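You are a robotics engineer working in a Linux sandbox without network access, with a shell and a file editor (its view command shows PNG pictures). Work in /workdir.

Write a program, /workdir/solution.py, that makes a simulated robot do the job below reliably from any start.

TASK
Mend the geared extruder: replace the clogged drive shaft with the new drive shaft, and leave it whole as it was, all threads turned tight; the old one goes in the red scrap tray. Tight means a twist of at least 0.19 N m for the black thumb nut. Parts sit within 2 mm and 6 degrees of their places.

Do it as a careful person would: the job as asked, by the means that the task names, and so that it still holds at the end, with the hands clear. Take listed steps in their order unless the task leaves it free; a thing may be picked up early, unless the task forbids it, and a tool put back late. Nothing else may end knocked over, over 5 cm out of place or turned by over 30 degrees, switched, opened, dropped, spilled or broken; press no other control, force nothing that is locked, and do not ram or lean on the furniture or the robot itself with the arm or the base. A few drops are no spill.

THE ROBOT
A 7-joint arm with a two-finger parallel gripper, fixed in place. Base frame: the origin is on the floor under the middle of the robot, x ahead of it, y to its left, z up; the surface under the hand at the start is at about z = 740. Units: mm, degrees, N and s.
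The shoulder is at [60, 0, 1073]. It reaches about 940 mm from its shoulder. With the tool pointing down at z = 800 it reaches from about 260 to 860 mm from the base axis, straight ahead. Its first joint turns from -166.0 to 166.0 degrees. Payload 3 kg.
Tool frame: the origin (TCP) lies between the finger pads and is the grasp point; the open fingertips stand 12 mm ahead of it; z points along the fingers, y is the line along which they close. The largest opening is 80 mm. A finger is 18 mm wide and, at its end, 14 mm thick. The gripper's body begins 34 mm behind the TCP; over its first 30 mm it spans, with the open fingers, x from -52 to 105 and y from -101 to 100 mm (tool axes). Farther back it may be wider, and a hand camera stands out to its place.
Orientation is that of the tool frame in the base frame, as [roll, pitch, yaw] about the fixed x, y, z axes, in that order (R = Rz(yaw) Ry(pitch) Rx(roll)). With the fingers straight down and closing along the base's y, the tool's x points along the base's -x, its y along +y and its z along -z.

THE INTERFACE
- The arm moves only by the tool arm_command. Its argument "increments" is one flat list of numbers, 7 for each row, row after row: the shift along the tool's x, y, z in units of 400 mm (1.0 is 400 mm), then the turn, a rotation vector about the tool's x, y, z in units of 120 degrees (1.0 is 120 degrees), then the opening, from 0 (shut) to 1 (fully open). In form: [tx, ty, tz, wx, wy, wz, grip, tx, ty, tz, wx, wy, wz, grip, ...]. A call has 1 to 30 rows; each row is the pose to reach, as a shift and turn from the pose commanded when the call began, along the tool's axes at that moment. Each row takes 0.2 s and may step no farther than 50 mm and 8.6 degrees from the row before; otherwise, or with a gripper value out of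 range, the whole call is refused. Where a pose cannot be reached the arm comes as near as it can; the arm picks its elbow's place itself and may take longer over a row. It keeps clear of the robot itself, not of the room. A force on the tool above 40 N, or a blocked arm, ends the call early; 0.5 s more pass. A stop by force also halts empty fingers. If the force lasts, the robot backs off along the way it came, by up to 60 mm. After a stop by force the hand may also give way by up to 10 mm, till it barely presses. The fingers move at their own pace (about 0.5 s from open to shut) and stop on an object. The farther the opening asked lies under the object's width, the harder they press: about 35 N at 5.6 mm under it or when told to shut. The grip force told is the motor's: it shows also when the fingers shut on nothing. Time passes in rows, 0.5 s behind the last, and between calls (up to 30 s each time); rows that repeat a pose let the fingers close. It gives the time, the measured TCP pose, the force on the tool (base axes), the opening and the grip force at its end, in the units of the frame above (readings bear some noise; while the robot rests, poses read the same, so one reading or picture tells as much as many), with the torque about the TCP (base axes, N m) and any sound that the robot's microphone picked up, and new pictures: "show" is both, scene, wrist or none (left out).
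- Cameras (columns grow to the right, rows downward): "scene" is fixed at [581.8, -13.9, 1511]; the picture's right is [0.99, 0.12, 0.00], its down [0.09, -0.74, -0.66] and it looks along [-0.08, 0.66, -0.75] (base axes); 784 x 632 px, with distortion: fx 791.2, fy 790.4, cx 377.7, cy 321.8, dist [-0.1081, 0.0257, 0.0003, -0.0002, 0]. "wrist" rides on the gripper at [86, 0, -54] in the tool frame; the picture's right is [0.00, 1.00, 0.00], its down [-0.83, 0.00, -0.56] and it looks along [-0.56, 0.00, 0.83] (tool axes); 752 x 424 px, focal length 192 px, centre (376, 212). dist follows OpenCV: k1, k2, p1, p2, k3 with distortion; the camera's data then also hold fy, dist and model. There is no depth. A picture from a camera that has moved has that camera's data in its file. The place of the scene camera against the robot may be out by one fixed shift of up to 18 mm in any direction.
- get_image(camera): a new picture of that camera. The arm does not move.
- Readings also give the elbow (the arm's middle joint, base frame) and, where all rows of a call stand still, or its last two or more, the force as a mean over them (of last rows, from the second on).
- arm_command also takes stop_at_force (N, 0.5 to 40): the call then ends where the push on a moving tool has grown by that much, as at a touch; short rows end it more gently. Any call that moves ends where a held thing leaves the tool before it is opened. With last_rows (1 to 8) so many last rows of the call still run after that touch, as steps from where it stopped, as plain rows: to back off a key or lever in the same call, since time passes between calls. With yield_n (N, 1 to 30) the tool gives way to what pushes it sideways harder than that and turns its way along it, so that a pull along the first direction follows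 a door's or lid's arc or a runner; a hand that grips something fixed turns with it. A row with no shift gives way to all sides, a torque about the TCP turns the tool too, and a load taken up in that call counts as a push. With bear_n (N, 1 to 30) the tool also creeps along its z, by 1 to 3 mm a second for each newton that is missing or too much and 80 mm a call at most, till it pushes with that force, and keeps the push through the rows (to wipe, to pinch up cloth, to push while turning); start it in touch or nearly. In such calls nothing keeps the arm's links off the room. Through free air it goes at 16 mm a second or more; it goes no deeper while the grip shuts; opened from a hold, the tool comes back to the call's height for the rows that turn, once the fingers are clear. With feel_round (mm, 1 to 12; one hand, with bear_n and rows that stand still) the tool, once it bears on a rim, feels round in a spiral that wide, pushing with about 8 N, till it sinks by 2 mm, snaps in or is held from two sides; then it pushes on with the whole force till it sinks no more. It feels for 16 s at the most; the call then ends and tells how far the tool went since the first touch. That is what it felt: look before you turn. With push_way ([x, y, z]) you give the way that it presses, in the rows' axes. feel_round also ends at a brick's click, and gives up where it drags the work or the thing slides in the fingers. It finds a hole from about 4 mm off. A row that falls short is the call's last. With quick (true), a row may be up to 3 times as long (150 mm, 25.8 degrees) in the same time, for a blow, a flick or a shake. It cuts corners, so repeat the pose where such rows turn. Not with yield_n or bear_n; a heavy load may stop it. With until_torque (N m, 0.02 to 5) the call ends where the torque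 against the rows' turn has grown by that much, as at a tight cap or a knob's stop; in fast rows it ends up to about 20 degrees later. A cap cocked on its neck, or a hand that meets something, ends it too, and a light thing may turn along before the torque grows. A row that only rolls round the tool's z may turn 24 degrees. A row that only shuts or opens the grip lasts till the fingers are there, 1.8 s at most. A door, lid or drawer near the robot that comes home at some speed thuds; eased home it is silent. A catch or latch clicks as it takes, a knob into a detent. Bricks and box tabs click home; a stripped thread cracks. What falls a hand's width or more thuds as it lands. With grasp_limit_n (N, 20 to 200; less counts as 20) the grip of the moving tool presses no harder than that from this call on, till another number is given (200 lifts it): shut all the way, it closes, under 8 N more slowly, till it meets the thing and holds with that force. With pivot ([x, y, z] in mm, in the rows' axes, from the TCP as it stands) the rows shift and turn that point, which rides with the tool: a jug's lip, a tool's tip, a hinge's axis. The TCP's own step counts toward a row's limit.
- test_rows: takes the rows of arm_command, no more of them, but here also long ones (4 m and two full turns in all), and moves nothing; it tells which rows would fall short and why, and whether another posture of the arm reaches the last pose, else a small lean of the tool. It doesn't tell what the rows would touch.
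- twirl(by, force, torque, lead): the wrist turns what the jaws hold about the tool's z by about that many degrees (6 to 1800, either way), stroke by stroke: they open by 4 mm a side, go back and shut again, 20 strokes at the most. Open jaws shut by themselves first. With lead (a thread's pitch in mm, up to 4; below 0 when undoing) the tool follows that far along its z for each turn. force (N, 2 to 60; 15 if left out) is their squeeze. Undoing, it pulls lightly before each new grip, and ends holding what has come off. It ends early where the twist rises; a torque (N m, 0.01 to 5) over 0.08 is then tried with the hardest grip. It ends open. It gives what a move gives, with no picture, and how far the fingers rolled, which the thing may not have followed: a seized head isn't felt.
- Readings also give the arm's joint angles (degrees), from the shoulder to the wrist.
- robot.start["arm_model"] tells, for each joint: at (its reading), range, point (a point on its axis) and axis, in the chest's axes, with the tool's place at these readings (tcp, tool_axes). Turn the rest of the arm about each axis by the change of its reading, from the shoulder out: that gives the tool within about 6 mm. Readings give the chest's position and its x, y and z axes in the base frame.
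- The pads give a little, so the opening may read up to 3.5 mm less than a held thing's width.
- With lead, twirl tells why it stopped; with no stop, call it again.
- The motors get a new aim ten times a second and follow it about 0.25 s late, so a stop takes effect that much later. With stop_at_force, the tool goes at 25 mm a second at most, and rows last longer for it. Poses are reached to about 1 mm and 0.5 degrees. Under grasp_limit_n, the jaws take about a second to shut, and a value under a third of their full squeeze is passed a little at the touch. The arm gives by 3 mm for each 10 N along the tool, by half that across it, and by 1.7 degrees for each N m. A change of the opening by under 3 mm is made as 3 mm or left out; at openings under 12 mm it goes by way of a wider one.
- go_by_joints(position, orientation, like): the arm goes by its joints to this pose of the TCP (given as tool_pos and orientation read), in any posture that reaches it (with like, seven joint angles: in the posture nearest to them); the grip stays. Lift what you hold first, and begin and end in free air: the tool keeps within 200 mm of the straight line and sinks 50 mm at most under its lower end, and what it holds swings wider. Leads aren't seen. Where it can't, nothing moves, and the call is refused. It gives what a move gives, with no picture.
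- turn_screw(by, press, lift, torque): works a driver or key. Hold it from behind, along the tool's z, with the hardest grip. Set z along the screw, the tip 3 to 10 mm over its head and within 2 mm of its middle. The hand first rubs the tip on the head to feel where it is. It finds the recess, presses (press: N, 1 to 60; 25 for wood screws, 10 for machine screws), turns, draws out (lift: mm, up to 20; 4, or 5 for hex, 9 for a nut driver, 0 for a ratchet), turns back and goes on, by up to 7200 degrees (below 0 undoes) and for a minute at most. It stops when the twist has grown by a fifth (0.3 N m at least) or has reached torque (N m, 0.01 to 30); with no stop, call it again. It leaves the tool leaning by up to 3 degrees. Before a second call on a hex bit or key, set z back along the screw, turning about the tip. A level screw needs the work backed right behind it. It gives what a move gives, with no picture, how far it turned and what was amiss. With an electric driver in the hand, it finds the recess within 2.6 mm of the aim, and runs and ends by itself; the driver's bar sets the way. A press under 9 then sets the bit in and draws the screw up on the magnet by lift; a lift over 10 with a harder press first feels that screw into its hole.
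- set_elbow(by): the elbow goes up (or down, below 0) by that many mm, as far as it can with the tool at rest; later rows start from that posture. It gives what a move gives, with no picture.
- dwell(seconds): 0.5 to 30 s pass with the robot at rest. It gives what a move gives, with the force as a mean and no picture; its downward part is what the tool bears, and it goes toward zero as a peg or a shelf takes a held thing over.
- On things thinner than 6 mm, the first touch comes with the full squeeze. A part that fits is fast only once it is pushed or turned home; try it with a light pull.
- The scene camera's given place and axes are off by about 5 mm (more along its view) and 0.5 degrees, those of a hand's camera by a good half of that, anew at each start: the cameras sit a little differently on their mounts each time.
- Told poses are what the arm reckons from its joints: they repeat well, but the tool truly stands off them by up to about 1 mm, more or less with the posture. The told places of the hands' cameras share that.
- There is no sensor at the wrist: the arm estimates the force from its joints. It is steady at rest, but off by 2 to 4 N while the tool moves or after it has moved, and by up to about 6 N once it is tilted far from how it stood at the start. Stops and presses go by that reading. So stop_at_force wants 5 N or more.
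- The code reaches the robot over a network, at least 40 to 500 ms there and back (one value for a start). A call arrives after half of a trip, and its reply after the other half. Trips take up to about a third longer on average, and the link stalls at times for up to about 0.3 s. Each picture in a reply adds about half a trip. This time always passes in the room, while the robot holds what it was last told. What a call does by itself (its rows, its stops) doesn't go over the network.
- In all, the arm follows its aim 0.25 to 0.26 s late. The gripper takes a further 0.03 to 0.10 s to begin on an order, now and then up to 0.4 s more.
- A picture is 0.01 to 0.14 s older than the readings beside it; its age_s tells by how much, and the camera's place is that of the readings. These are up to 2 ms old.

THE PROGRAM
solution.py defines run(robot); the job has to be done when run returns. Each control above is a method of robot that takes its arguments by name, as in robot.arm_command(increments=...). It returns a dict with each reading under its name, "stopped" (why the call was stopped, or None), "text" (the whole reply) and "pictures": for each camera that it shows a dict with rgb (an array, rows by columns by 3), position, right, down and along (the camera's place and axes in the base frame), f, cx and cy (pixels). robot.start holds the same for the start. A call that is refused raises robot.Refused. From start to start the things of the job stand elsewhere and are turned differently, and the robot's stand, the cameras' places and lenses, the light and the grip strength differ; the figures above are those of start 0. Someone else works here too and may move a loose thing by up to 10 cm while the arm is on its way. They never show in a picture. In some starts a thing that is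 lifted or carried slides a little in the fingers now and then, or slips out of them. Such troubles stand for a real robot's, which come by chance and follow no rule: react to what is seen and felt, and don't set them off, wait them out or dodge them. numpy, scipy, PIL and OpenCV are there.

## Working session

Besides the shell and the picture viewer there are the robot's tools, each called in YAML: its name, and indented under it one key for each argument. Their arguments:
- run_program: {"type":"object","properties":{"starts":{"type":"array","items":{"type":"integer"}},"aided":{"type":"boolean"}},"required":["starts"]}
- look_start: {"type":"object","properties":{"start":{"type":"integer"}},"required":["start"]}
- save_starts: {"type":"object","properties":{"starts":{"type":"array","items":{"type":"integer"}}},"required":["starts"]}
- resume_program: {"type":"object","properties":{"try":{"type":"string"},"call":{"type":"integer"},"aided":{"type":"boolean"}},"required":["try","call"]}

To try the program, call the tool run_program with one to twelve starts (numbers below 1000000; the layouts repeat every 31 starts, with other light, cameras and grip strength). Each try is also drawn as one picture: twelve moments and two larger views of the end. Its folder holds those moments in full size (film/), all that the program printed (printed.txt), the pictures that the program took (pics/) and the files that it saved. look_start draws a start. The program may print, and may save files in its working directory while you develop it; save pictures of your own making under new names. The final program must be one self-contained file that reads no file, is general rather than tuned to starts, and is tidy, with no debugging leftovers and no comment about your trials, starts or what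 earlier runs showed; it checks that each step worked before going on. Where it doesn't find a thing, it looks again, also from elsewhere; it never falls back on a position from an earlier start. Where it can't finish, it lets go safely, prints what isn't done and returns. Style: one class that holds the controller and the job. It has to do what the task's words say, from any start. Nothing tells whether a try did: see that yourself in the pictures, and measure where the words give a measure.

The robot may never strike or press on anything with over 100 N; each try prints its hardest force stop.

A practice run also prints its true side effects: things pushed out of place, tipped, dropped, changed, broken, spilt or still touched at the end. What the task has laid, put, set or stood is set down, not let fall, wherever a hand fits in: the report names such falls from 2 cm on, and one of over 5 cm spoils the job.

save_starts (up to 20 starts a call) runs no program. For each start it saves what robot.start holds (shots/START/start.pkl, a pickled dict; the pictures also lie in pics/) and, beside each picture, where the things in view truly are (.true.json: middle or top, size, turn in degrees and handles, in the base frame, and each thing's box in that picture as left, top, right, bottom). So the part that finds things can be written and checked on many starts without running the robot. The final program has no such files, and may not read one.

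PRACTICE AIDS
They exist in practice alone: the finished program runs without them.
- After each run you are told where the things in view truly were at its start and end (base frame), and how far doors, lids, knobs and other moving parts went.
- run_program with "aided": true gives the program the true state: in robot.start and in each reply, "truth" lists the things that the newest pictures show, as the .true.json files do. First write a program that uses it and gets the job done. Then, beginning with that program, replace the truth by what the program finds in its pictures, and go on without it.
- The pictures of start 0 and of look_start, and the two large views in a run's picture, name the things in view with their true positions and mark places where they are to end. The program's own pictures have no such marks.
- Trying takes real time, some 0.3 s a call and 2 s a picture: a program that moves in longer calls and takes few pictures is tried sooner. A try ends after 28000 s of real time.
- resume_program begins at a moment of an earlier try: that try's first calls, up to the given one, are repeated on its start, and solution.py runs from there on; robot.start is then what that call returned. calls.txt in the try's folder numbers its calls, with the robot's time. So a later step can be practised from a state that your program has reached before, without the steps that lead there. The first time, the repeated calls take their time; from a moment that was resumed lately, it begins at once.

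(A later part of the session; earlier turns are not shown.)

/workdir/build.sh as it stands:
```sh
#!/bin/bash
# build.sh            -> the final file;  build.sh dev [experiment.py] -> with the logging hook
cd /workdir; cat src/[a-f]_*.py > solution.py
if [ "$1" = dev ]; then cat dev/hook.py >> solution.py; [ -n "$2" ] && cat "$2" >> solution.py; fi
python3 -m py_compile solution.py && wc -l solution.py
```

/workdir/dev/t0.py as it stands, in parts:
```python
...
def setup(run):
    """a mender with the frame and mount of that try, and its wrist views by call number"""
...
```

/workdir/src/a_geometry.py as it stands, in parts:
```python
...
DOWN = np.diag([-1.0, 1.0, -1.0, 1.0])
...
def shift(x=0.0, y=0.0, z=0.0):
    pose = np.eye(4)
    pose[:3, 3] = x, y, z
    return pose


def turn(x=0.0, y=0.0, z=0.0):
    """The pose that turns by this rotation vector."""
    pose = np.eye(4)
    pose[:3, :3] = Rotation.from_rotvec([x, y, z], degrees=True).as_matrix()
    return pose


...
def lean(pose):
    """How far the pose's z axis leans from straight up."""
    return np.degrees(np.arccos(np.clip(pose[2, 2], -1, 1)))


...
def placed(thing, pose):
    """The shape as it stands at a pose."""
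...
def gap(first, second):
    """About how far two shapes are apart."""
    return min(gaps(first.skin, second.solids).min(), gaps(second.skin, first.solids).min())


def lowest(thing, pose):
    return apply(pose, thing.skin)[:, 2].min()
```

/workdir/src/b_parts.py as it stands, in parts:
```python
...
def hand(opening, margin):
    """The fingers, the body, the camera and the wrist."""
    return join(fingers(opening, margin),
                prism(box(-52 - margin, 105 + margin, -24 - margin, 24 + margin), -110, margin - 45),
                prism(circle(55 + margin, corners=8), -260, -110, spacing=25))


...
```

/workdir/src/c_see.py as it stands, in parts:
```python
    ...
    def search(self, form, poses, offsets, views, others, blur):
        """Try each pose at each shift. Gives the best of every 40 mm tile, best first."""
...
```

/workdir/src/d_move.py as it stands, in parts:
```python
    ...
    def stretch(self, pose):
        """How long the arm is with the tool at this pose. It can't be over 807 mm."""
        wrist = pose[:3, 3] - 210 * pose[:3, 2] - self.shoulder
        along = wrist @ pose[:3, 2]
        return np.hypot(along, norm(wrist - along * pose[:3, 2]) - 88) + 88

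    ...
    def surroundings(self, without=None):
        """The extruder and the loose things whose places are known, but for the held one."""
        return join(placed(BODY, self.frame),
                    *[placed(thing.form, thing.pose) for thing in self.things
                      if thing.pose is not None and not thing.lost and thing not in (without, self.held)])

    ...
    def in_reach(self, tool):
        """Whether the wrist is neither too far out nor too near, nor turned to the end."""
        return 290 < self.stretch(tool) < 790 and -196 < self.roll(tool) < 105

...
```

run_program:
  starts: [44,61]
  aided: true

```text
start 44: the program ran to its end; ended at 1167 s after 262 calls; force stops 0; side effects: none; picture: runs/041_start44/film.png
truly, at the start (base frame, mm): idler bearing middle [50.0, 618.0, 775.0], turned 0.0 degrees; new drive shaft middle [55.0, 803.0, 775.0], turned 23.0 degrees; green bearing cover middle [50.0, 640.0, 791.0], turned 0.0 degrees; small white gear middle [50.0, 681.0, 807.0], turned 90.0 degrees; big white gear middle [50.0, 640.0, 808.0], turned 0.0 degrees; black thumb nut middle [-12.0, 640.0, 803.0], turned 0.0 degrees; black thumb nut middle [112.0, 640.0, 803.0], turned 0.0 degrees; clogged drive shaft middle [50.0, 640.0, 790.0], turned 0.0 degrees; red scrap tray top [255.0, 655.0, 744.0], turned 0.0 degrees; orange shaft holder middle [-120.0, 655.0, 747.0], turned 0.0 degrees
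truly, at the end (base frame, mm): idler bearing middle [50.0, 618.0, 775.0], turned 0.0 degrees; new drive shaft middle [50.0, 640.0, 790.0], turned 60.0 degrees; green bearing cover middle [50.0, 640.0, 791.0], turned 180.0 degrees; small white gear middle [50.0, 681.0, 807.0], turned 90.0 degrees; big white gear middle [50.0, 640.0, 808.0], turned 0.0 degrees; black thumb nut middle [-12.0, 640.0, 803.0], turned 171.0 degrees; black thumb nut middle [112.0, 640.0, 803.0], turned -37.0 degrees; clogged drive shaft middle [255.0, 649.0, 753.0], turned 1.0 degrees; red scrap tray top [255.0, 656.0, 744.0], turned 0.0 degrees; orange shaft holder middle [-120.0, 655.0, 747.0], turned 0.0 degrees; red scrap tray middle [255.0, 656.0, 754.0], turned 0.0 degrees; leaflet middle [19.0, 945.0, 873.0], turned -4.0 degrees; narrow terminal block middle [-276.0, 640.0, 754.0], turned 0.0 degrees; wide terminal block middle [-310.0, 640.0, 754.0], turned 0.0 degrees; white thumb nut middle [-295.0, 735.0, 747.0], turned 0.0 degrees; white plug holder middle [-330.0, 640.0, 745.0], turned 0.0 degrees
truly, parts that move: brown pizza box inner wall turns from 90 (shut) to 0 (open) degrees: 0 at the start, 0 to 0 on the way, 0 at the end; brown pizza box wall top turns from 90 (shut) to 0 (open) degrees: -0 at the start, -0 to -0 on the way, -0 at the end; brown pizza box left front ear turns from 90 (shut) to 0 (open) degrees: -0 at the start, -0 to -0 on the way, -0 at the end; brown pizza box front wall turns from 90 (shut) to 0 (open) degrees: -0 at the start, -0 to -0 on the way, -0 at the end; brown pizza box right front ear turns from 90 (shut) to 0 (open) degrees: -0 at the start, -0 to -0 on the way, -0 at the end
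Mishap: the right thumb nut slipped out of the fingers.
Mishap: the left thumb nut slipped out of the fingers.
The extruder is mended.
t 1167.1 calls 262 cpu 77

start 61: the program ran to its end; ended at 1116 s after 262 calls; force stops 0; side effects: none; picture: runs/041_start61/film.png
truly, at the start (base frame, mm): idler bearing middle [472.0, 472.0, 775.0], turned -45.0 degrees; new drive shaft middle [576.0, 546.0, 775.0], turned 3.0 degrees; green bearing cover middle [488.0, 488.0, 791.0], turned -45.0 degrees; small white gear middle [517.0, 517.0, 807.0], turned 45.0 degrees; big white gear middle [488.0, 488.0, 808.0], turned -45.0 degrees; black thumb nut middle [444.0, 532.0, 803.0], turned -45.0 degrees; black thumb nut middle [532.0, 444.0, 803.0], turned -45.0 degrees; clogged drive shaft middle [488.0, 488.0, 790.0], turned -45.0 degrees; red scrap tray top [404.0, 426.0, 744.0], turned 61.0 degrees; red scrap tray middle [404.0, 426.0, 754.0], turned 61.0 degrees; orange shaft holder middle [378.0, 619.0, 747.0], turned -45.0 degrees; narrow terminal block middle [257.0, 718.0, 754.0], turned -45.0 degrees; wide terminal block middle [233.0, 742.0, 754.0], turned -45.0 degrees; white plug holder middle [219.0, 757.0, 745.0], turned -45.0 degrees; blue fuse middle [206.0, 769.0, 753.0], turned -45.0 degrees
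truly, at the end (base frame, mm): idler bearing middle [472.0, 472.0, 775.0], turned -45.0 degrees; new drive shaft middle [488.0, 488.0, 790.0], turned 15.0 degrees; green bearing cover middle [488.0, 488.0, 791.0], turned -45.0 degrees; small white gear middle [517.0, 517.0, 807.0], turned 45.0 degrees; big white gear middle [488.0, 488.0, 808.0], turned -45.0 degrees; black thumb nut middle [444.0, 532.0, 803.0], turned 125.0 degrees; black thumb nut middle [532.0, 444.0, 803.0], turned 97.0 degrees; clogged drive shaft middle [406.0, 424.0, 753.0], turned 62.0 degrees; red scrap tray top [405.0, 426.0, 744.0], turned 61.0 degrees; red scrap tray middle [405.0, 426.0, 754.0], turned 61.0 degrees; orange shaft holder middle [378.0, 619.0, 747.0], turned -45.0 degrees; leaflet middle [697.0, 686.0, 873.0], turned -46.0 degrees; narrow terminal block middle [257.0, 718.0, 754.0], turned -45.0 degrees; wide terminal block middle [233.0, 742.0, 754.0], turned -45.0 degrees; white thumb nut middle [311.0, 799.0, 747.0], turned -45.0 degrees; white plug holder middle [219.0, 757.0, 745.0], turned -45.0 degrees
truly, parts that move: brown pizza box inner wall turns from 90 (shut) to 0 (open) degrees: 0 at the start, 0 to 0 on the way, 0 at the end; brown pizza box left front ear turns from 90 (shut) to 0 (open) degrees: -0 at the start, -0 to -0 on the way, -0 at the end; brown pizza box wall top turns from 90 (shut) to 0 (open) degrees: -0 at the start, -0 to -0 on the way, -0 at the end; brown pizza box front wall turns from 90 (shut) to 0 (open) degrees: -0 at the start, -0 to -0 on the way, -0 at the end; brown pizza box right front ear turns from 90 (shut) to 0 (open) degrees: -0 at the start, -0 to -0 on the way, -0 at the end
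Mishap: the big gear slipped out of the fingers.
The extruder is mended.
t 1115.8 calls 262 cpu 91
```

```bash
cd /workdir; cp -r src /tmp/src_041; (cat dev/drop.py; echo "DROP.names=['shaft']; DROP.most=2; DROP.span=(60,200)") > /tmp/x.py; ./build.sh dev /tmp/x.py; dev/lg 041_start61 150 | grep -v "^[0-9]* t[0-9]* *low" | head -40
```

```text
1276 solution.py
1 t8 swing_to>swing go_by [ 12.6 -170. 260.2] q7 -0.1 F [0.3, 0.2, 0.9] op 79.9 
13 t29 SPOT scrap tray [0.48, 0.42, 0.28, 0.21, 0.2, 0.29, 0.14, 0.2] [ -15.4 -103.1 0. ] yaw 106.4 lean 0.0 err [ 0. 0.5 13.2] true yaw 106 tilt 0
13 t29 SPOT new shaft [0.5, 0.41, 0.12, 0.22, 0.22, 0.15, 0.22, 0.12] [ 20.4 102.8 0. ] yaw 39.6 lean 0.0 err [-0.5 -0.2 -0.3] true yaw 48 tilt 0
13 t29 FRAME [488.3 488.17 740.2 ] -45.1 [ 1.03 1.45 3.39 -0.07 -0.1 0.04] CARD [ 8.2 196.7 0. ] yaw -1.2 lean 0.0
13 t29 STEP seek scrap tray
20 t54 SPOT scrap tray [0.61, 0.61, 0.61, 0.32, 0.33, 0.25, 0.27, 0.29] [ -15.2 -102.3 0. ] yaw 106.7 lean 0.0 err [ 0.3 1.3 13.2] true yaw 106 tilt 0
20 t54 STEP park big gear
23 t63 CONFIRM big gear [0.62, 0.62, 0.63, 0.62] [-0. -0.5 56. ] yaw -0.0 lean 0.0 err [ 0.1 -0.2 0.7] true yaw 0 tilt 0
30 t76 GRIP big gear [0.54, 0.54, 0.48, 0.54, 0.42] moved [0.1 0.2 0.2] [-0.1 0.3 -0.4] err [-0.5 -0.4 0.3] true yaw 0 tilt 0
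35 t83 STEP park right nut
38 t86 CONFIRM right nut [0.45, 0.45, 0.45, 0.45] [62.3 -0.3 56. ] yaw 0.4 lean 0.0 err [ 0.1 -0. 0.7] true yaw 0 tilt 0
41 t156 pick>unscrew twirl [61.9 -0.1 72.1] q7 -193.3 F [1.8, -3.0, 1.2] op 41.5 ['rolled: -940.0']
42 t230 pick>unscrew twirl [62. -0.1 74.3] q7 -193.9 F [1.0, -2.2, -0.8] op 41.5 ['rolled: -900.0']
43 t260 pick>unscrew twirl [62.8 -0.3 80.6] q7 -194.3 F [1.5, 0.2, 0.2] op 26.4 it has come off its thread and is still held ['rolled: -360.0']
49 t276 GRIP right nut [0.34, 0.34, 0.3, 0.34, 0.24] moved [-0.2 0.1 -0.3] [-0. -0.5 0.9] err [ 0.4 -0.4 0.4] true yaw -171 tilt 0
54 t283 STEP park left nut
57 t286 CONFIRM left nut [0.4, 0.42, 0.41, 0.42] [-62.1 -0. 56. ] yaw -0.1 lean 0.0 err [0.2 0.4 0.7] true yaw 0 tilt 0
60 t357 pick>unscrew twirl [-61.5 -0.9 72.7] q7 -196.7 F [2.9, -2.1, 0.7] op 40.8 ['rolled: -940.0']
61 t430 pick>unscrew twirl [-61.8 -0.4 74.8] q7 -188.0 F [0.9, -2.8, 1.7] op 40.8 ['rolled: -890.0']
62 t460 pick>unscrew twirl [-61.3 -0.7 81.1] q7 -188.4 F [0.9, 0.8, -0.3] op 25.9 it has come off its thread and is still held ['rolled: -360.0']
67 t469 GRIP left nut [0.03, 0.32, 0.4, 0.31, 0.32] moved [ 0.9 -0.2 3.5] [ 0.1 0.2 -0.1] err [ 1. -0.2 0.1] true yaw -89 tilt 0
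72 t476 STEP park bearing cover
75 t479 CONFIRM bearing cover [0.7, 0.7, 0.71, 0.71] [-0.1 0.1 46. ] yaw 0.0 lean 0.0 err [0. 0.4 0.2] true yaw 0 tilt 0
82 t501 GRIP bearing cover [0.72, 0.72, 0.67, 0.27, 0.09] moved [-0.2 -0.5 0.3] [ 0.1 -0.2 -0. ] err [-0.4 0.4 -0.7] true yaw 0 tilt 0
87 t508 STEP scrap clogged shaft
90 t513 CONFIRM clogged shaft [0.54, 0.54] [-0.7 1.6 16. ] yaw -0.1 lean 0.0 err [-0.6 2. 0.7] true yaw 0 tilt 0
94 t519 test_rows every row is in reach
98 t527 CONFIRM scrap tray [0.46, 0.56, 0.52, 0.58] [ -13.2 -103.1 0. ] yaw 106.5 lean 0.0 err [ 2.2 0.5 13.2] true yaw 106 tilt 0
100 t528 GRIP clogged shaft [0.58, 0.58, 0.52, 0.36, 0.57] moved [ 0. -0. 0.] [ 0. 0. -0.] err [-0.7 -0.2 -0.8] true yaw 106 tilt 45
111 t547 SPOT clogged shaft [0.46, 0.47, 0.35, 0.29, 0.28, 0.32, 0.25, 0.34, 0.13] [ 20.3 -92.9 14.2] yaw 22.5 lean 92.3 err [-0.1 0.7 -0. ] true yaw 
111 t547 STEP fit_shaft new shaft
114 t561 CONFIRM new shaft [0.45, 0.44] [ 20.8 104.4 0. ] yaw 39.1 lean 0.0 err [-0.1 1.4 -0.3] true yaw 48 tilt 0
121 t572 GRIP new shaft [0.42, 0.48, 0.41, 0.45, 0.37] moved [ 0.2 0.1 -0.6] [-0.1 2. -0. ] err [-0.3 0.7 0.6] true yaw 60 tilt 0
127 t580 CONFIRM new shaft [0.49, 0.46] [-0.1 0.5 16. ] yaw 44.5 lean 0.0 err [-0. 0.8 0.7] true yaw 60 tilt 0
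127 t580 STEP fit_cover bearing cover
130 t585 CONFIRM bearing cover [0.66, 0.66, 0.66, 0.66] [ -40.1 -208.6 -0.8] yaw -0.1 lean 0.0 err [-0.1 0.4 -0.6] true yaw 0 tilt 0
136 t596 GRIP bearing cover [0.54, 0.54, 0.42, 0.18, 0.46] moved [ 0.7 -0.2 -0.2] [ 0.1 -0.3 0. ] err [-0.1 -0. -0.2] true yaw -1 tilt 0
141 t602 GRIP bearing cover [0.54, 0.51, 0.51, 0.53, 0.49] moved [-0.3 -0.1 -0. ] [ 0. 0. -0.] err [ 0.1 0.9 -0.2] true yaw -1 tilt 0
147 t610 CONFIRM bearing cover [0.7, 0.7, 0.71, 0.71] [-0.2 0.1 46. ] yaw 0.3 lean 0.0 err [-0.1 0.5 0.2] true yaw 0 tilt 0
147 t610 STEP fit_nut left nut
```

run_program:
  starts: [34,35,37,38,39,41]
  aided: true

```text
start 34: the program ran to its end; ended at 1084 s after 256 calls; force stops 0; side effects: ex shaft worn was dropped, not set down; picture: runs/042_start34/film.png
truly, at the start (base frame, mm): idler bearing middle [543.0, 543.0, 775.0], turned -45.0 degrees; new drive shaft middle [554.0, 423.0, 775.0], turned 88.0 degrees; green bearing cover middle [559.0, 559.0, 791.0], turned -45.0 degrees; small white gear middle [587.0, 587.0, 807.0], turned 45.0 degrees; big white gear middle [559.0, 559.0, 808.0], turned -45.0 degrees; black thumb nut middle [515.0, 602.0, 803.0], turned -45.0 degrees; black thumb nut middle [602.0, 515.0, 803.0], turned -45.0 degrees; clogged drive shaft middle [559.0, 559.0, 790.0], turned -45.0 degrees; red scrap tray top [714.0, 424.0, 744.0], turned -45.0 degrees; brown pizza box right front ear middle [734.0, 120.0, 741.0], turned to -0.0 degrees (shut 90.0, open 0.0); brown pizza box inner wall middle [771.0, 234.0, 741.0], turned to 0.0 degrees (shut 90.0, open 0.0); red scrap tray middle [714.0, 424.0, 754.0], turned -45.0 degrees; brown pizza box wall top middle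 [790.0, 214.0, 741.0], turned to -0.0 degrees (shut 90.0, open 0.0); brown pizza box front wall middle [810.0, 194.0, 741.0], turned to -0.0 degrees (shut 90.0, open 0.0)
truly, at the end (base frame, mm): idler bearing middle [543.0, 543.0, 775.0], turned -45.0 degrees; new drive shaft middle [558.0, 559.0, 790.0], turned 74.0 degrees; green bearing cover middle [558.0, 559.0, 791.0], turned -45.0 degrees; small white gear middle [587.0, 587.0, 807.0], turned 45.0 degrees; big white gear middle [558.0, 559.0, 808.0], turned -44.0 degrees; black thumb nut middle [515.0, 602.0, 803.0], turned 99.0 degrees; black thumb nut middle [602.0, 515.0, 803.0], turned 64.0 degrees; clogged drive shaft middle [731.0, 405.0, 753.0], turned 151.0 degrees; red scrap tray top [708.0, 417.0, 744.0], turned -44.0 degrees; orange shaft holder middle [449.0, 689.0, 747.0], turned -45.0 degrees; red scrap tray middle [708.0, 417.0, 754.0], turned -44.0 degrees; leaflet middle [691.0, 818.0, 873.0], turned -43.0 degrees; narrow terminal block middle [328.0, 789.0, 754.0], turned -45.0 degrees; wide terminal block middle [304.0, 813.0, 754.0], turned -45.0 degrees; white thumb nut middle [382.0, 870.0, 747.0], turned -45.0 degrees; white plug holder middle [290.0, 827.0, 745.0], turned -45.0 degrees
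truly, parts that move: brown pizza box right front ear turns from 90 (shut) to 0 (open) degrees: -0 at the start, -0 to -0 on the way, -0 at the end; brown pizza box inner wall turns from 90 (shut) to 0 (open) degrees: 0 at the start, 0 to 0 on the way, 0 at the end; brown pizza box wall top turns from 90 (shut) to 0 (open) degrees: -0 at the start, -0 to -0 on the way, -0 at the end; brown pizza box front wall turns from 90 (shut) to 0 (open) degrees: -0 at the start, -0 to -0 on the way, -0 at the end; brown pizza box left front ear turns from 90 (shut) to 0 (open) degrees: -0 at the start, -0 to -0 on the way, -0 at the end; brown pizza box left side turns from 90 (shut) to 0 (open) degrees: 0 at the start, 0 to 0 on the way, 0 at the end
Mishap: the clogged drive shaft slipped out of the fingers.
Mishap: the clogged drive shaft slipped out of the fingers.
The extruder is mended.
t 1083.9 calls 256 cpu 102

start 35: the program ran to its end; ended at 544 s after 99 calls; force stops 0; side effects: none; picture: runs/042_start35/film.png
truly, at the start (base frame, mm): idler bearing middle [578.0, 508.0, 775.0], turned -45.0 degrees; new drive shaft middle [445.0, 523.0, 775.0], turned 12.0 degrees; green bearing cover middle [594.0, 523.0, 791.0], turned -45.0 degrees; small white gear middle [623.0, 552.0, 807.0], turned 45.0 degrees; big white gear middle [594.0, 523.0, 808.0], turned -45.0 degrees; black thumb nut middle [550.0, 567.0, 803.0], turned -45.0 degrees; black thumb nut middle [638.0, 479.0, 803.0], turned -45.0 degrees; clogged drive shaft middle [594.0, 523.0, 790.0], turned -45.0 degrees; red scrap tray top [717.0, 428.0, 744.0], turned 153.0 degrees; brown pizza box right front ear middle [769.0, 85.0, 741.0], turned to -0.0 degrees (shut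 90.0, open 0.0); brown pizza box inner wall middle [806.0, 198.0, 741.0], turned to 0.0 degrees (shut 90.0, open 0.0)
truly, at the end (base frame, mm): idler bearing middle [578.0, 508.0, 775.0], turned -45.0 degrees; new drive shaft middle [445.0, 523.0, 775.0], turned 12.0 degrees; green bearing cover middle [467.0, 396.0, 745.0], turned -74.0 degrees; small white gear middle [623.0, 552.0, 807.0], turned 45.0 degrees; big white gear middle [536.0, 434.0, 752.0], turned -45.0 degrees; black thumb nut middle [418.0, 573.0, 747.0], turned 157.0 degrees; black thumb nut middle [601.0, 389.0, 747.0], turned 155.0 degrees; clogged drive shaft middle [606.0, 505.0, 779.0], turned 5.0 degrees; red scrap tray top [717.0, 428.0, 744.0], turned 153.0 degrees; red scrap tray middle [717.0, 428.0, 754.0], turned 153.0 degrees; leaflet middle [725.0, 739.0, 873.0], turned -54.0 degrees; orange shaft holder middle [484.0, 654.0, 747.0], turned -45.0 degrees; brown pizza box inner wall middle [806.0, 198.0, 741.0], turned to 0.0 degrees (shut 90.0, open 0.0); brown pizza box wall top middle [825.0, 179.0, 741.0], turned to -0.0 degrees (shut 90.0, open 0.0); brown pizza box left front ear middle [919.0, 235.0, 741.0], turned to -0.0 degrees (shut 90.0, open 0.0); brown pizza box front wall middle [845.0, 159.0, 741.0], turned to -0.0 degrees (shut 90.0, open 0.0)
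truly, parts that move: brown pizza box right front ear turns from 90 (shut) to 0 (open) degrees: -0 at the start, -0 to -0 on the way, -0 at the end; brown pizza box inner wall turns from 90 (shut) to 0 (open) degrees: 0 at the start, 0 to 0 on the way, 0 at the end; brown pizza box wall top turns from 90 (shut) to 0 (open) degrees: -0 at the start, -0 to -0 on the way, -0 at the end; brown pizza box left front ear turns from 90 (shut) to 0 (open) degrees: -0 at the start, -0 to -0 on the way, -0 at the end; brown pizza box front wall turns from 90 (shut) to 0 (open) degrees: -0 at the start, -0 to -0 on the way, -0 at the end
Mishap: the clogged drive shaft slipped out of the fingers.
Giving up: no pose of the hand is both in reach and clear. Not done: scrap the clogged drive shaft; fit the new drive shaft; fit the bearing cover; fit the left thumb nut; tighten the left thumb nut; fit the right thumb nut; tighten the right thumb nut; fit the big gear.
t 544.1 calls 99 cpu 68

start 37: the program ran to its end; ended at 582 s after 100 calls; force stops 0; side effects: ex shaft worn was dropped, not set down; picture: runs/042_start37/film.png
truly, at the start (base frame, mm): idler bearing middle [100.0, 718.0, 775.0], turned 0.0 degrees; new drive shaft middle [-50.0, 693.0, 775.0], turned -102.0 degrees; green bearing cover middle [100.0, 740.0, 791.0], turned 0.0 degrees; small white gear middle [100.0, 781.0, 807.0], turned 90.0 degrees; big white gear middle [100.0, 740.0, 808.0], turned 0.0 degrees; black thumb nut middle [38.0, 740.0, 803.0], turned 0.0 degrees; black thumb nut middle [162.0, 740.0, 803.0], turned 0.0 degrees; clogged drive shaft middle [100.0, 740.0, 790.0], turned 0.0 degrees; red scrap tray top [112.0, 634.0, 744.0], turned -75.0 degrees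; red scrap tray middle [112.0, 634.0, 754.0], turned -75.0 degrees
truly, at the end (base frame, mm): idler bearing middle [100.0, 718.0, 775.0], turned 0.0 degrees; new drive shaft middle [-50.0, 693.0, 775.0], turned -102.0 degrees; green bearing cover middle [100.0, 530.0, 745.0], turned 0.0 degrees; small white gear middle [100.0, 781.0, 807.0], turned 90.0 degrees; big white gear middle [241.0, 652.0, 752.0], turned 0.0 degrees; black thumb nut middle [0.0, 620.0, 747.0], turned 180.0 degrees; black thumb nut middle [201.0, 574.0, 747.0], turned 169.0 degrees; clogged drive shaft middle [140.0, 643.0, 753.0], turned -74.0 degrees; red scrap tray top [123.0, 638.0, 744.0], turned -76.0 degrees; red scrap tray middle [123.0, 638.0, 754.0], turned -76.0 degrees; orange shaft holder middle [-70.0, 755.0, 747.0], turned 0.0 degrees; narrow terminal block middle [-226.0, 740.0, 754.0], turned 0.0 degrees; leaflet middle [125.0, 1014.0, 873.0], turned -3.0 degrees; wide terminal block middle [-260.0, 740.0, 754.0], turned 0.0 degrees; white plug holder middle [-280.0, 740.0, 745.0], turned 0.0 degrees; white thumb nut middle [-245.0, 835.0, 747.0], turned 0.0 degrees
truly, parts that move: brown pizza box inner wall turns from 90 (shut) to 0 (open) degrees: 0 at the start, 0 to 0 on the way, 0 at the end; brown pizza box wall top turns from 90 (shut) to 0 (open) degrees: -0 at the start, -0 to -0 on the way, -0 at the end; brown pizza box front wall turns from 90 (shut) to 0 (open) degrees: -0 at the start, -0 to -0 on the way, -0 at the end; brown pizza box right front ear turns from 90 (shut) to 0 (open) degrees: -0 at the start, -0 to -0 on the way, -0 at the end; brown pizza box left front ear turns from 90 (shut) to 0 (open) degrees: -0 at the start, -0 to -0 on the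 way, -0 at the end
Mishap: the clogged drive shaft slipped out of the fingers.
Giving up: no pose of the hand is both in reach and clear. Not done: scrap the clogged drive shaft; fit the new drive shaft; fit the bearing cover; fit the left thumb nut; tighten the left thumb nut; fit the right thumb nut; tighten the right thumb nut; fit the big gear.
t 581.9 calls 100 cpu 61

start 38: the program ran to its end; ended at 624 s after 118 calls; force stops 0; side effects: none; picture: runs/042_start38/film.png
truly, at the start (base frame, mm): idler bearing middle [150.0, 718.0, 775.0], turned 0.0 degrees; new drive shaft middle [182.0, 592.0, 775.0], turned 177.0 degrees; green bearing cover middle [150.0, 740.0, 791.0], turned 0.0 degrees; small white gear middle [150.0, 781.0, 807.0], turned 90.0 degrees; big white gear middle [150.0, 740.0, 808.0], turned 0.0 degrees; black thumb nut middle [88.0, 740.0, 803.0], turned 0.0 degrees; black thumb nut middle [212.0, 740.0, 803.0], turned 0.0 degrees; clogged drive shaft middle [150.0, 740.0, 790.0], turned 0.0 degrees; red scrap tray top [355.0, 755.0, 744.0], turned 0.0 degrees
truly, at the end (base frame, mm): idler bearing middle [150.0, 718.0, 775.0], turned 0.0 degrees; new drive shaft middle [182.0, 592.0, 775.0], turned 177.0 degrees; green bearing cover middle [290.0, 606.0, 745.0], turned 30.0 degrees; small white gear middle [150.0, 781.0, 807.0], turned 90.0 degrees; big white gear middle [110.0, 637.0, 752.0], turned 0.0 degrees; black thumb nut middle [30.0, 650.0, 747.0], turned 152.0 degrees; black thumb nut middle [250.0, 651.0, 747.0], turned -179.0 degrees; clogged drive shaft middle [363.0, 789.0, 762.0], turned 140.0 degrees; red scrap tray top [355.0, 756.0, 744.0], turned 0.0 degrees; red scrap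 tray middle [355.0, 756.0, 754.0], turned 0.0 degrees; brown pizza box inner wall middle [530.0, 660.0, 741.0], turned to 0.0 degrees (shut 90.0, open 0.0); brown pizza box wall top middle [557.0, 660.0, 741.0], turned to -0.0 degrees (shut 90.0, open 0.0); leaflet middle [191.0, 974.0, 873.0], turned -6.0 degrees; brown pizza box left front ear middle [584.0, 766.0, 741.0], turned to -0.0 degrees (shut 90.0, open 0.0); brown pizza box front wall middle [585.0, 660.0, 741.0], turned to -0.0 degrees (shut 90.0, open 0.0); red printed pulley middle [640.0, 860.0, 748.0], turned 0.0 degrees
truly, parts that move: brown pizza box inner wall turns from 90 (shut) to 0 (open) degrees: 0 at the start, 0 to 0 on the way, 0 at the end; brown pizza box wall top turns from 90 (shut) to 0 (open) degrees: -0 at the start, -0 to -0 on the way, -0 at the end; brown pizza box left front ear turns from 90 (shut) to 0 (open) degrees: -0 at the start, -0 to -0 on the way, -0 at the end; brown pizza box front wall turns from 90 (shut) to 0 (open) degrees: -0 at the start, -0 to -0 on the way, -0 at the end; brown pizza box right front ear turns from 90 (shut) to 0 (open) degrees: -0 at the start, -0 to -0 on the way, -0 at the end
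Mishap: the clogged drive shaft slipped out of the fingers.
Mishap: the clogged drive shaft slipped out of the fingers.
Giving up: no pose of the hand is both in reach and clear. Not done: scrap the clogged drive shaft; fit the new drive shaft; fit the bearing cover; fit the left thumb nut; tighten the left thumb nut; fit the right thumb nut; tighten the right thumb nut; fit the big gear.
t 623.6 calls 118 cpu 78

start 39: the program ran to its end; ended at 554 s after 99 calls; force stops 0; side effects: ex shaft worn was dropped, not set down; picture: runs/042_start39/film.png
truly, at the start (base frame, mm): idler bearing middle [100.0, 668.0, 775.0], turned 0.0 degrees; new drive shaft middle [177.0, 782.0, 775.0], turned -68.0 degrees; green bearing cover middle [100.0, 690.0, 791.0], turned 0.0 degrees; small white gear middle [100.0, 731.0, 807.0], turned 90.0 degrees; big white gear middle [100.0, 690.0, 808.0], turned 0.0 degrees; black thumb nut middle [38.0, 690.0, 803.0], turned 0.0 degrees; black thumb nut middle [162.0, 690.0, 803.0], turned 0.0 degrees; clogged drive shaft middle [100.0, 690.0, 790.0], turned 0.0 degrees; red scrap tray top [305.0, 705.0, 744.0], turned 0.0 degrees; orange shaft holder middle [-70.0, 705.0, 747.0], turned 0.0 degrees; narrow terminal block middle [-226.0, 690.0, 754.0], turned 0.0 degrees; wide terminal block middle [-260.0, 690.0, 754.0], turned 0.0 degrees
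truly, at the end (base frame, mm): idler bearing middle [100.0, 668.0, 775.0], turned 0.0 degrees; new drive shaft middle [177.0, 782.0, 775.0], turned -68.0 degrees; green bearing cover middle [200.0, 540.0, 745.0], turned 30.0 degrees; small white gear middle [100.0, 731.0, 807.0], turned 90.0 degrees; big white gear middle [101.0, 586.0, 752.0], turned 1.0 degrees; black thumb nut middle [20.0, 600.0, 747.0], turned -171.0 degrees; black thumb nut middle [181.0, 600.0, 747.0], turned -170.0 degrees; clogged drive shaft middle [145.0, 710.0, 770.0], turned -78.0 degrees; red scrap tray top [305.0, 705.0, 744.0], turned 0.0 degrees; red scrap tray middle [305.0, 705.0, 754.0], turned 0.0 degrees; leaflet middle [138.0, 949.0, 873.0], turned 10.0 degrees; orange shaft holder middle [-70.0, 705.0, 747.0], turned 0.0 degrees; brown pizza box inner wall middle [480.0, 610.0, 741.0], turned to 0.0 degrees (shut 90.0, open 0.0); brown pizza box wall top middle [507.0, 610.0, 741.0], turned to -0.0 degrees (shut 90.0, open 0.0); brown pizza box left front ear middle [534.0, 716.0, 741.0], turned to -0.0 degrees (shut 90.0, open 0.0); brown pizza box front wall middle [535.0, 610.0, 741.0], turned to -0.0 degrees (shut 90.0, open 0.0)
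truly, parts that move: brown pizza box inner wall turns from 90 (shut) to 0 (open) degrees: 0 at the start, 0 to 0 on the way, 0 at the end; brown pizza box left front ear turns from 90 (shut) to 0 (open) degrees: -0 at the start, -0 to -0 on the way, -0 at the end; brown pizza box wall top turns from 90 (shut) to 0 (open) degrees: -0 at the start, -0 to -0 on the way, -0 at the end; brown pizza box front wall turns from 90 (shut) to 0 (open) degrees: -0 at the start, -0 to -0 on the way, -0 at the end; brown pizza box right front ear turns from 90 (shut) to 0 (open) degrees: -0 at the start, -0 to -0 on the way, -0 at the end
Mishap: the clogged drive shaft slipped out of the fingers.
Giving up: no pose of the hand is both in reach and clear. Not done: scrap the clogged drive shaft; fit the new drive shaft; fit the bearing cover; fit the left thumb nut; tighten the left thumb nut; fit the right thumb nut; tighten the right thumb nut; fit the big gear.
t 554.3 calls 99 cpu 72

start 41: the program ran to its end; ended at 1299 s after 266 calls; force stops 0; side effects: ex shaft worn was dropped, not set down; picture: runs/042_start41/film.png
truly, at the start (base frame, mm): idler bearing middle [508.0, 578.0, 775.0], turned -45.0 degrees; new drive shaft middle [361.0, 603.0, 775.0], turned -103.0 degrees; green bearing cover middle [523.0, 594.0, 791.0], turned -45.0 degrees; small white gear middle [552.0, 623.0, 807.0], turned 45.0 degrees; big white gear middle [523.0, 594.0, 808.0], turned -45.0 degrees; black thumb nut middle [479.0, 638.0, 803.0], turned -45.0 degrees; black thumb nut middle [567.0, 550.0, 803.0], turned -45.0 degrees; clogged drive shaft middle [523.0, 594.0, 790.0], turned -45.0 degrees; red scrap tray top [679.0, 460.0, 744.0], turned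 -45.0 degrees
truly, at the end (base frame, mm): idler bearing middle [508.0, 578.0, 775.0], turned -45.0 degrees; new drive shaft middle [361.0, 603.0, 775.0], turned -103.0 degrees; green bearing cover middle [382.0, 481.0, 745.0], turned -75.0 degrees; small white gear middle [552.0, 623.0, 807.0], turned 45.0 degrees; big white gear middle [450.0, 521.0, 752.0], turned -45.0 degrees; black thumb nut middle [333.0, 658.0, 747.0], turned 156.0 degrees; black thumb nut middle [516.0, 473.0, 747.0], turned 133.0 degrees; clogged drive shaft middle [626.0, 477.0, 749.0], turned 125.0 degrees; red scrap tray top [681.0, 457.0, 744.0], turned -43.0 degrees; red scrap tray middle [681.0, 457.0, 754.0], turned -43.0 degrees; leaflet middle [717.0, 760.0, 873.0], turned -39.0 degrees; brown pizza box inner wall middle [735.0, 269.0, 741.0], turned to 0.0 degrees (shut 90.0, open 0.0); brown pizza box left front ear middle [848.0, 306.0, 741.0], turned to -0.0 degrees (shut 90.0, open 0.0); brown pizza box wall top middle [755.0, 250.0, 741.0], turned to -0.0 degrees (shut 90.0, open 0.0); brown pizza box front wall middle [774.0, 230.0, 741.0], turned to -0.0 degrees (shut 90.0, open 0.0); red printed pulley middle [955.0, 332.0, 748.0], turned -45.0 degrees
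truly, parts that move: brown pizza box inner wall turns from 90 (shut) to 0 (open) degrees: 0 at the start, 0 to 0 on the way, 0 at the end; brown pizza box wall top turns from 90 (shut) to 0 (open) degrees: -0 at the start, -0 to -0 on the way, -0 at the end; brown pizza box right front ear turns from 90 (shut) to 0 (open) degrees: -0 at the start, -0 to -0 on the way, -0 at the end; brown pizza box left front ear turns from 90 (shut) to 0 (open) degrees: -0 at the start, -0 to -0 on the way, -0 at the end; brown pizza box front wall turns from 90 (shut) to 0 (open) degrees: -0 at the start, -0 to -0 on the way, -0 at the end
Mishap: the right thumb nut isn't where it was last seen.
Mishap: the right thumb nut isn't where it was last seen.
Mishap: the right thumb nut isn't where it was last seen.
Mishap: the right thumb nut isn't where it was last seen.
Mishap: the right thumb nut isn't where it was last seen.
Mishap: the right thumb nut isn't where it was last seen.
Mishap: the right thumb nut isn't where it was last seen.
Mishap: the right thumb nut isn't where it was last seen.
Mishap: the right thumb nut isn't where it was last seen.
Mishap: the right thumb nut isn't where it was last seen.
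Mishap: the right thumb nut isn't where it was last seen.
Mishap: the right thumb nut isn't where it was last seen.
Mishap: the clogged drive shaft slipped out of the fingers.
Giving up: no pose of the hand is both in reach and clear. Not done: scrap the clogged drive shaft; fit the new drive shaft; fit the bearing cover; fit the left thumb nut; tighten the left thumb nut; fit the right thumb nut; tighten the right thumb nut; fit the big gear.
t 1299.2 calls 266 cpu 588
```

```bash
cd /workdir; dev/lg 042_start41 200 | sed -n 1,30p; for s in 35 37 38 39 41; do echo == $s; dev/lg 042_start$s 220 | grep -A14 DROP | tail -16 | grep -v test_rows; done
```

```text
1 t9 swing_to>swing go_by [ 17.8 -169. 260.2] q7 -1.3 F [-1.2, 0.0, -0.2] op 79.9 
2 t10 follow2>follow [ 17.8 -169.2 190.6] q7 -1.8 F [-0.1, -0.1, 0.3] op 79.9 
4 t14 follow2>follow [ 20.1 -0.2 124.3] q7 81.8 F [-0.7, 0.3, -0.4] op 79.9 
6 t19 follow2>follow [-18.2 -0. 124.5] q7 -65.1 F [0.1, -0.4, -1.3] op 79.9 
7 t20 follow2>follow [-19.5 -0.3 125.2] q7 -71.7 F [-0.8, 0.1, 0.1] op 79.9 
9 t24 follow2>follow [ 0.2 19.9 125. ] q7 4.7 F [0.2, -0.4, 0.0] op 79.9 
11 t25 follow2>follow [ 0.2 -0.4 110.2] q7 4.8 F [-0.9, 0.1, -1.3] op 36.0 
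12 t28 follow2>follow [ 0.2 0. 79.1] q7 4.8 F [-1.0, -0.1, 1.7] op 36.0 TOUCH 
13 t29 follow2>follow [ 0.5 -0.1 115.8] q7 5.0 F [-1.1, -1.1, -0.1] op 36.0 
13 t29 SPOT scrap tray [0.7, 0.7, 0.69, 0.7, 0.7, 0.7, 0.7, 0.71] [206.4 16.3 0. ] yaw 180.0 lean 0.0 err [ 2.1 0.3 12.7] true yaw -0 tilt 0
13 t29 SPOT new shaft [0.58, 0.16, 0.24, 0.19, 0.12, 0.06, 0.28, 0.26] [-120.7 -107.6 0. ] yaw 45.1 lean 0.0 err [ 1.1 -0.1 -0.8] true yaw -58 tilt 0
13 t29 FRAME [523.14 593. 739.7 ] -44.96 [ 1.5 -3. -1.82 -0.01 -0.01 0.32] CARD [ 28.5 162.2 0. ] yaw 6.1 lean 0.0
13 t29 STEP park big gear
14 t48 follow2>follow [ 0.4 -0.3 116.9] q7 5.0 F [-0.8, -0.2, -0.5] op 36.0 
15 t49 follow2>follow [ 0.4 -0.3 116.9] q7 5.0 F [-0.9, -0.1, -0.5] op 36.0 
16 t49 CONFIRM big gear [0.57, 0.57, 0.57, 0.57] [ 0. -0.3 56. ] yaw 0.0 lean 0.0 err [ 0.9 -0.9 0.2] true yaw -0 tilt 0
17 t50 follow2>follow [ 0.4 -0.3 116.9] q7 5.0 F [-0.8, 0.2, -0.4] op 36.0 
18 t53 follow2>follow [-0.1 -0.4 80.9] q7 5.0 F [-0.1, 0.1, -0.3] op 36.0 
20 t56 follow2>follow [ 0. -0.7 121.1] q7 5.2 F [0.5, -0.6, -0.6] op 21.1 
21 t58 follow2>follow [ 0. -105. 120.7] q7 6.1 F [-1.0, 0.4, -0.1] op 21.1 
22 t60 follow2>follow [ 0.3 -105.2 60.7] q7 6.0 F [0.8, -0.6, -0.7] op 21.1 
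23 t60 GRIP big gear [0.44, 0.4, 0.4, 0.42, 0.3] moved [0.2 0.2 0.4] [-0. 0.1 0.2] err [ 1. -1.3 -0.4] true yaw -0 tilt 0
24 t61 follow2>follow [ 0.2 -105.1 60.8] q7 6.0 F [0.6, -0.5, -0.9] op 21.1 
25 t62 follow2>follow [ 0.5 -105.2 40. ] q7 4.7 F [1.6, 0.2, -1.2] op 21.1 
26 t64 follow2>follow [ 0.3 -104.4 25.3] q7 4.7 F [-0.1, -1.2, 1.3] op 21.1 TOUCH 
28 t67 follow2>follow [ 0.3 -104.7 61. ] q7 5.1 F [0.3, 1.0, -0.1] op 36.0 
28 t67 STEP park right nut
29 t68 follow2>follow [ 0.4 -104.2 105.6] q7 5.5 F [-0.1, 0.7, -0.6] op 40.9 
30 t70 follow2>follow [ 61.8 -0.8 105.5] q7 0.3 F [0.6, 1.2, -1.6] op 40.9 
31 t70 CONFIRM right nut [0.28, 0.3, 0.28, 0.29] [61.7 -0.5 56. ] yaw 0.2 lean 0.0 err [ 0.3 -1. 0.2] true yaw -0 tilt 0
== 35
89 t499 DROP clogged shaft [19. 7. 72.]
91 t502 SAY Mishap: the clogged shaft slipped out of the fingers.
91 t502 STEP seek clogged shaft
92 t503 follow2>follow [ 76.4 8.9 129.9] q7 -14.2 F [-2.0, -1.2, -1.0] op 60.2 
93 t506 follow2>follow [ 73.8 25.6 130.3] q7 -68.4 F [-1.1, -1.7, 0.0] op 60.2 
95 t511 follow2>follow [ 73.5 25.5 130.1] q7 63.3 F [-1.1, -1.4, -0.7] op 60.2 
97 t514 follow2>follow [ 73.7 25.4 130.6] q7 -2.6 F [-1.4, -1.9, 0.0] op 60.2 
98 t514 SPOT clogged shaft [0.28, 0.28, 0.21, 0.21, 0.19, 0.32, 0.24, 0.13, 0.2] [182.4 47.6 11.5] yaw 130.5 lean 92.1 err [171.8 18.8 -28.9] true yaw 50 tilt 79
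98 t514 SPOT_FALLEN clogged shaft [0.31, 0.49, 0.5, 0.49, 0.5, 0.33, 0.51, 0.31, 0.25, 0.27, 0.32, 0.26] [-5.4 16.1 32.6] yaw -35.8 lean 78.1 err [-0.2 -0.2 0.6] true yaw 50 tilt 79
98 t514 STEP scrap clogged shaft
98 t514 SAY Giving up: no pose of the hand is both in reach and clear. Not done: scrap the clogged shaft; fit the new drive shaft; fit the bearing cover; fit the left nut; tighten the left thumb nut; fit the right thumb 
99 t544 follow2>follow [ 73.5 25.3 199.7] q7 -2.8 F [-1.0, -2.1, 0.2] op 60.2 
99 t544 SAY t 544.1 calls 99 cpu 68
== 37
89 t544 DROP clogged shaft [ -18. -108. 66.]
91 t550 SAY Mishap: the clogged shaft slipped out of the fingers.
91 t550 STEP seek clogged shaft
92 t552 follow2>follow [ 11.3 -106.9 130.1] q7 50.0 F [-0.2, -1.0, -0.3] op 60.0 
93 t557 follow2>follow [ -16.2 -114.5 129.7] q7 -44.1 F [0.8, 0.5, 0.0] op 60.0 
94 t559 follow2>follow [ -18.3 -115.5 129.9] q7 -56.7 F [-0.2, 0.1, -0.2] op 60.0 
96 t564 follow2>follow [ -18.4 -114.6 130.2] q7 70.9 F [1.3, 0.5, 0.2] op 60.0 
98 t568 follow2>follow [ -18.3 -114.8 130.3] q7 6.3 F [1.9, -0.6, -0.2] op 60.0 
99 t568 SPOT clogged shaft [0.4, 0.33, 0.31, 0.44, 0.28, 0.25, 0.35, 0.3, 0.12] [ 52.9 -51.5 11.8] yaw -77.8 lean 89.9 err [-20.1 35.6 -2.3] true yaw -74 tilt 90
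99 t568 STEP scrap clogged shaft
99 t568 SAY Giving up: no pose of the hand is both in reach and clear. Not done: scrap the clogged shaft; fit the new drive shaft; fit the bearing cover; fit the left nut; tighten the left thumb nut; fit the right thumb 
100 t582 follow2>follow [ -18.6 -115.2 201.2] q7 4.5 F [1.1, -0.3, -0.3] op 60.0 
100 t582 SAY t 581.9 calls 100 cpu 61
== 38
104 t564 follow2>follow [150.7 -80.7 15.1] q7 -13.8 F [-0.1, -0.3, -0.3] op 21.2 
106 t568 follow2>follow [150.8 -80.7 74.1] q7 -14.3 F [-0.1, -0.4, -3.1] op 6.5 
--
108 t574 DROP clogged shaft [194. -15. 46.]
110 t578 SAY Mishap: the clogged shaft slipped out of the fingers.
110 t578 STEP seek clogged shaft
111 t579 follow2>follow [207.9 24.2 129.4] q7 -164.7 F [-1.1, -1.4, -2.2] op 60.2 
112 t583 follow2>follow [194.2 -15.4 129.4] q7 -79.9 F [-1.0, 0.0, -1.8] op 60.2 
114 t588 follow2>follow [193.8 -15.3 129.9] q7 52.8 F [-0.2, -0.4, -0.7] op 60.2 
116 t592 follow2>follow [194. -15.6 129.6] q7 -13.6 F [0.1, -0.6, -1.6] op 60.2 
117 t592 SPOT clogged shaft [0.29, 0.29, 0.36, 0.25, 0.24, 0.22, 0.22, 0.27, 0.12] [199.2 12.7 7.2] yaw 56.9 lean 69.6 err [-2.8 -5.3 -4.3] true yaw 140 tilt 67
117 t592 SPOT_FALLEN clogged shaft [0.29, 0.2, 0.32, 0.41, 0.3, 0.26, 0.39, 0.24, 0.3, 0.31, 0.39, 0.28] [201.2 18. 8.9] yaw 92.7 lean 69.4 err [-1. -0.1 -2.6] true yaw 140 tilt 67
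117 t592 STEP scrap clogged shaft
117 t592 SAY Giving up: no pose of the hand is both in reach and clear. Not done: scrap the clogged shaft; fit the new drive shaft; fit the bearing cover; fit the left nut; tighten the left thumb nut; fit the right thumb
118 t624 follow2>follow [194.1 -15.4 201.8] q7 -14.3 F [-1.2, -0.7, -2.0] op 60.2 
118 t624 SAY t 623.6 calls 118 cpu 78
== 39
89 t506 DROP clogged shaft [24. 6. 82.]
91 t509 SAY Mishap: the clogged shaft slipped out of the fingers.
91 t509 STEP seek clogged shaft
92 t513 follow2>follow [ 93.4 21.4 137.6] q7 -66.2 F [1.7, -2.0, 0.4] op 60.1 
93 t514 follow2>follow [ 93.1 20.7 129.7] q7 -65.9 F [0.6, 0.2, 1.2] op 60.1 
95 t519 follow2>follow [ 93.3 21.5 130.2] q7 63.4 F [2.3, -0.5, 1.9] op 60.1 
97 t523 follow2>follow [ 93.5 20.8 129.7] q7 -1.3 F [0.4, -1.0, 1.6] op 60.1 
98 t523 SPOT clogged shaft [0.25, 0.34, 0.29, 0.19, 0.24, 0.16, 0.15, 0.49, 0.16] [282.5 80. 7. ] yaw -168.9 lean 89.1 err [203.3 59.4 -22.3] true yaw -78 tilt 124
98 t523 SPOT_FALLEN clogged shaft [0.22, 0.48, 0.22, 0.54, 0.28, 0.27, 0.22, 0.27, 0.28, 0.2, 0.54, 0.3] [10.7 17.8 23.3] yaw -2.4 lean 70.1 err [-1.7 -6.1 5.2] true yaw -78 tilt 124
98 t523 STEP scrap clogged shaft
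98 t523 SAY Giving up: no pose of the hand is both in reach and clear. Not done: scrap the clogged shaft; fit the new drive shaft; fit the bearing cover; fit the left nut; tighten the left thumb nut; fit the right thumb 
99 t554 follow2>follow [ 93.4 20.8 199.7] q7 -2.2 F [0.5, -0.5, 0.7] op 60.1 
99 t554 SAY t 554.3 calls 99 cpu 72
== 41
256 t1275 DROP clogged shaft [112. 28. 85.]
258 t1278 SAY Mishap: the clogged shaft slipped out of the fingers.
258 t1278 STEP seek clogged shaft
259 t1282 follow2>follow [183.9 39. 137.4] q7 -74.7 F [-1.5, 0.6, 0.1] op 60.4 
260 t1283 follow2>follow [184.3 39.7 130.1] q7 -74.8 F [-0.9, -1.5, 1.2] op 60.4 
262 t1288 follow2>follow [183.6 39.1 130.7] q7 71.0 F [-0.9, 1.0, 0.2] op 60.4 
264 t1290 follow2>follow [184.1 40.2 130.9] q7 -1.3 F [-1.7, -0.7, 0.9] op 60.4 
265 t1290 SPOT clogged shaft [0.44, 0.36, 0.22, 0.26, 0.38, 0.43, 0.24, 0.26, 0.16] [161.3 23.9 9.6] yaw 154.0 lean 90.5 err [ 0.6 -0.7 -0. ] true yaw 170 tilt 90
265 t1290 STEP scrap clogged shaft
265 t1290 SAY Giving up: no pose of the hand is both in reach and clear. Not done: scrap the clogged shaft; fit the new drive shaft; fit the bearing cover; fit the left nut; tighten the left thumb nut; fit the right thum
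266 t1299 follow2>follow [184.1 39.5 200.1] q7 -1.7 F [-1.6, -0.4, 0.9] op 60.4 
266 t1299 SAY t 1299.2 calls 266 cpu 588
```

```bash
cd /workdir; python3 - <<'EOF'
import re,glob,collections,numpy as np
S=collections.defaultdict(list)
for f in glob.glob('runs/0[34][1-9]_start*/log.txt'):
    if not re.search('runs/(03[5-9]|04)',f): continue
    for l in open(f):
        k=re.match(r'\d+ t\d+ (CONFIRM|ADOPT\w*) (.*?) \[(.*?)\].*?err \[(.*?)\]',l)
        if k and k[3]:
            e=np.linalg.norm(np.array(k[4].split(),float)[:2]); S[k[2].replace('left ','').replace('right ',''),e<4].append(max(map(float,k[3].split(','))))
for k in sorted(S): v=np.sort(S[k]); print(k,len(v),v[:8],np.median(v),v[-4:])
EOF
cd dev; cat > t21.py <<'EOF'
exec(open('/workdir/dev/t0.py').read())
for run,p,yaw,tilt in (('042_start35',(-5.4,16.1,32.6),-35.8,78.1),('042_start41',(161.3,23.9,9.6),154,90.5),('042_start39',(10.7,17.8,23.3),-2.4,70)):
    m,V=setup(run); m.tray.pose=m.frame@shift(205,15); m.old.pose=m.frame@shift(*p)@turn(z=yaw)@turn(y=tilt)
    others=m.surroundings(m.old); out=[]
    for c,h,w in m.old.holds:
        T=m.old.pose@h
        if lean(T@DOWN)<35: H=hand(round(w+14),2); out.append((round(min(gap(placed(H,T),others),lowest(H,T)-740),1),m.in_reach(T),round(lean(T@DOWN)),round(h[2,3]),round(m.stretch(T))))
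    print(run,sorted(out)[::-1][:6])
EOF
OMP_NUM_THREADS=1 python3 t21.py
```

```text
('bearing cover', np.False_) 1 [0.01] 0.01 [0.01]
('bearing cover', np.True_) 110 [0.54 0.57 0.57 0.58 0.58 0.58 0.58 0.58] 0.67 [0.72 0.73 0.73 0.73]
('big gear', np.True_) 53 [0.5  0.52 0.52 0.53 0.54 0.54 0.55 0.55] 0.6 [0.65 0.66 0.66 0.68]
('clogged drive shaft', np.True_) 31 [0.4  0.44 0.46 0.48 0.48 0.49 0.49 0.49] 0.53 [0.56 0.57 0.58 0.62]
('new drive shaft', np.True_) 72 [0.35 0.39 0.39 0.4  0.42 0.42 0.43 0.43] 0.48 [0.53 0.53 0.55 0.58]
('scrap tray', np.True_) 16 [0.52 0.52 0.52 0.53 0.54 0.54 0.54 0.55] 0.555 [0.6  0.62 0.63 0.68]
('thumb nut', np.True_) 198 [0.16 0.21 0.23 0.23 0.23 0.24 0.25 0.28] 0.49 [0.62 0.63 0.63 0.64]
042_start35 [(np.float64(-0.6), np.True_, 29, 46, 669), (np.float64(-0.6), np.False_, 29, 46, 669), (np.float64(-0.7), np.True_, 29, 58, 662), (np.float64(-0.7), np.False_, 29, 58, 662), (np.float64(-1.4), np.True_, 32, 56, 684), (np.float64(-1.5), np.True_, 19, 56, 718)]
042_start41 [(np.float64(-2.1), np.False_, 15, 56, 856), (np.float64(-2.4), np.False_, 15, 44, 851), (np.float64(-4.6), np.False_, 21, 58, 879), (np.float64(-4.6), np.False_, 21, 58, 879), (np.float64(-5.9), np.False_, 15, 44, 851), (np.float64(-6.0), np.False_, 15, 56, 855)]
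042_start39 [(np.float64(-5.1), np.False_, 29, 46, 829), (np.float64(-5.1), np.False_, 29, 46, 829), (np.float64(-6.6), np.False_, 29, 58, 830), (np.float64(-6.6), np.False_, 29, 58, 830), (np.float64(-6.6), np.False_, 28, 60, 825), (np.float64(-6.6), np.False_, 28, 60, 825)]
```

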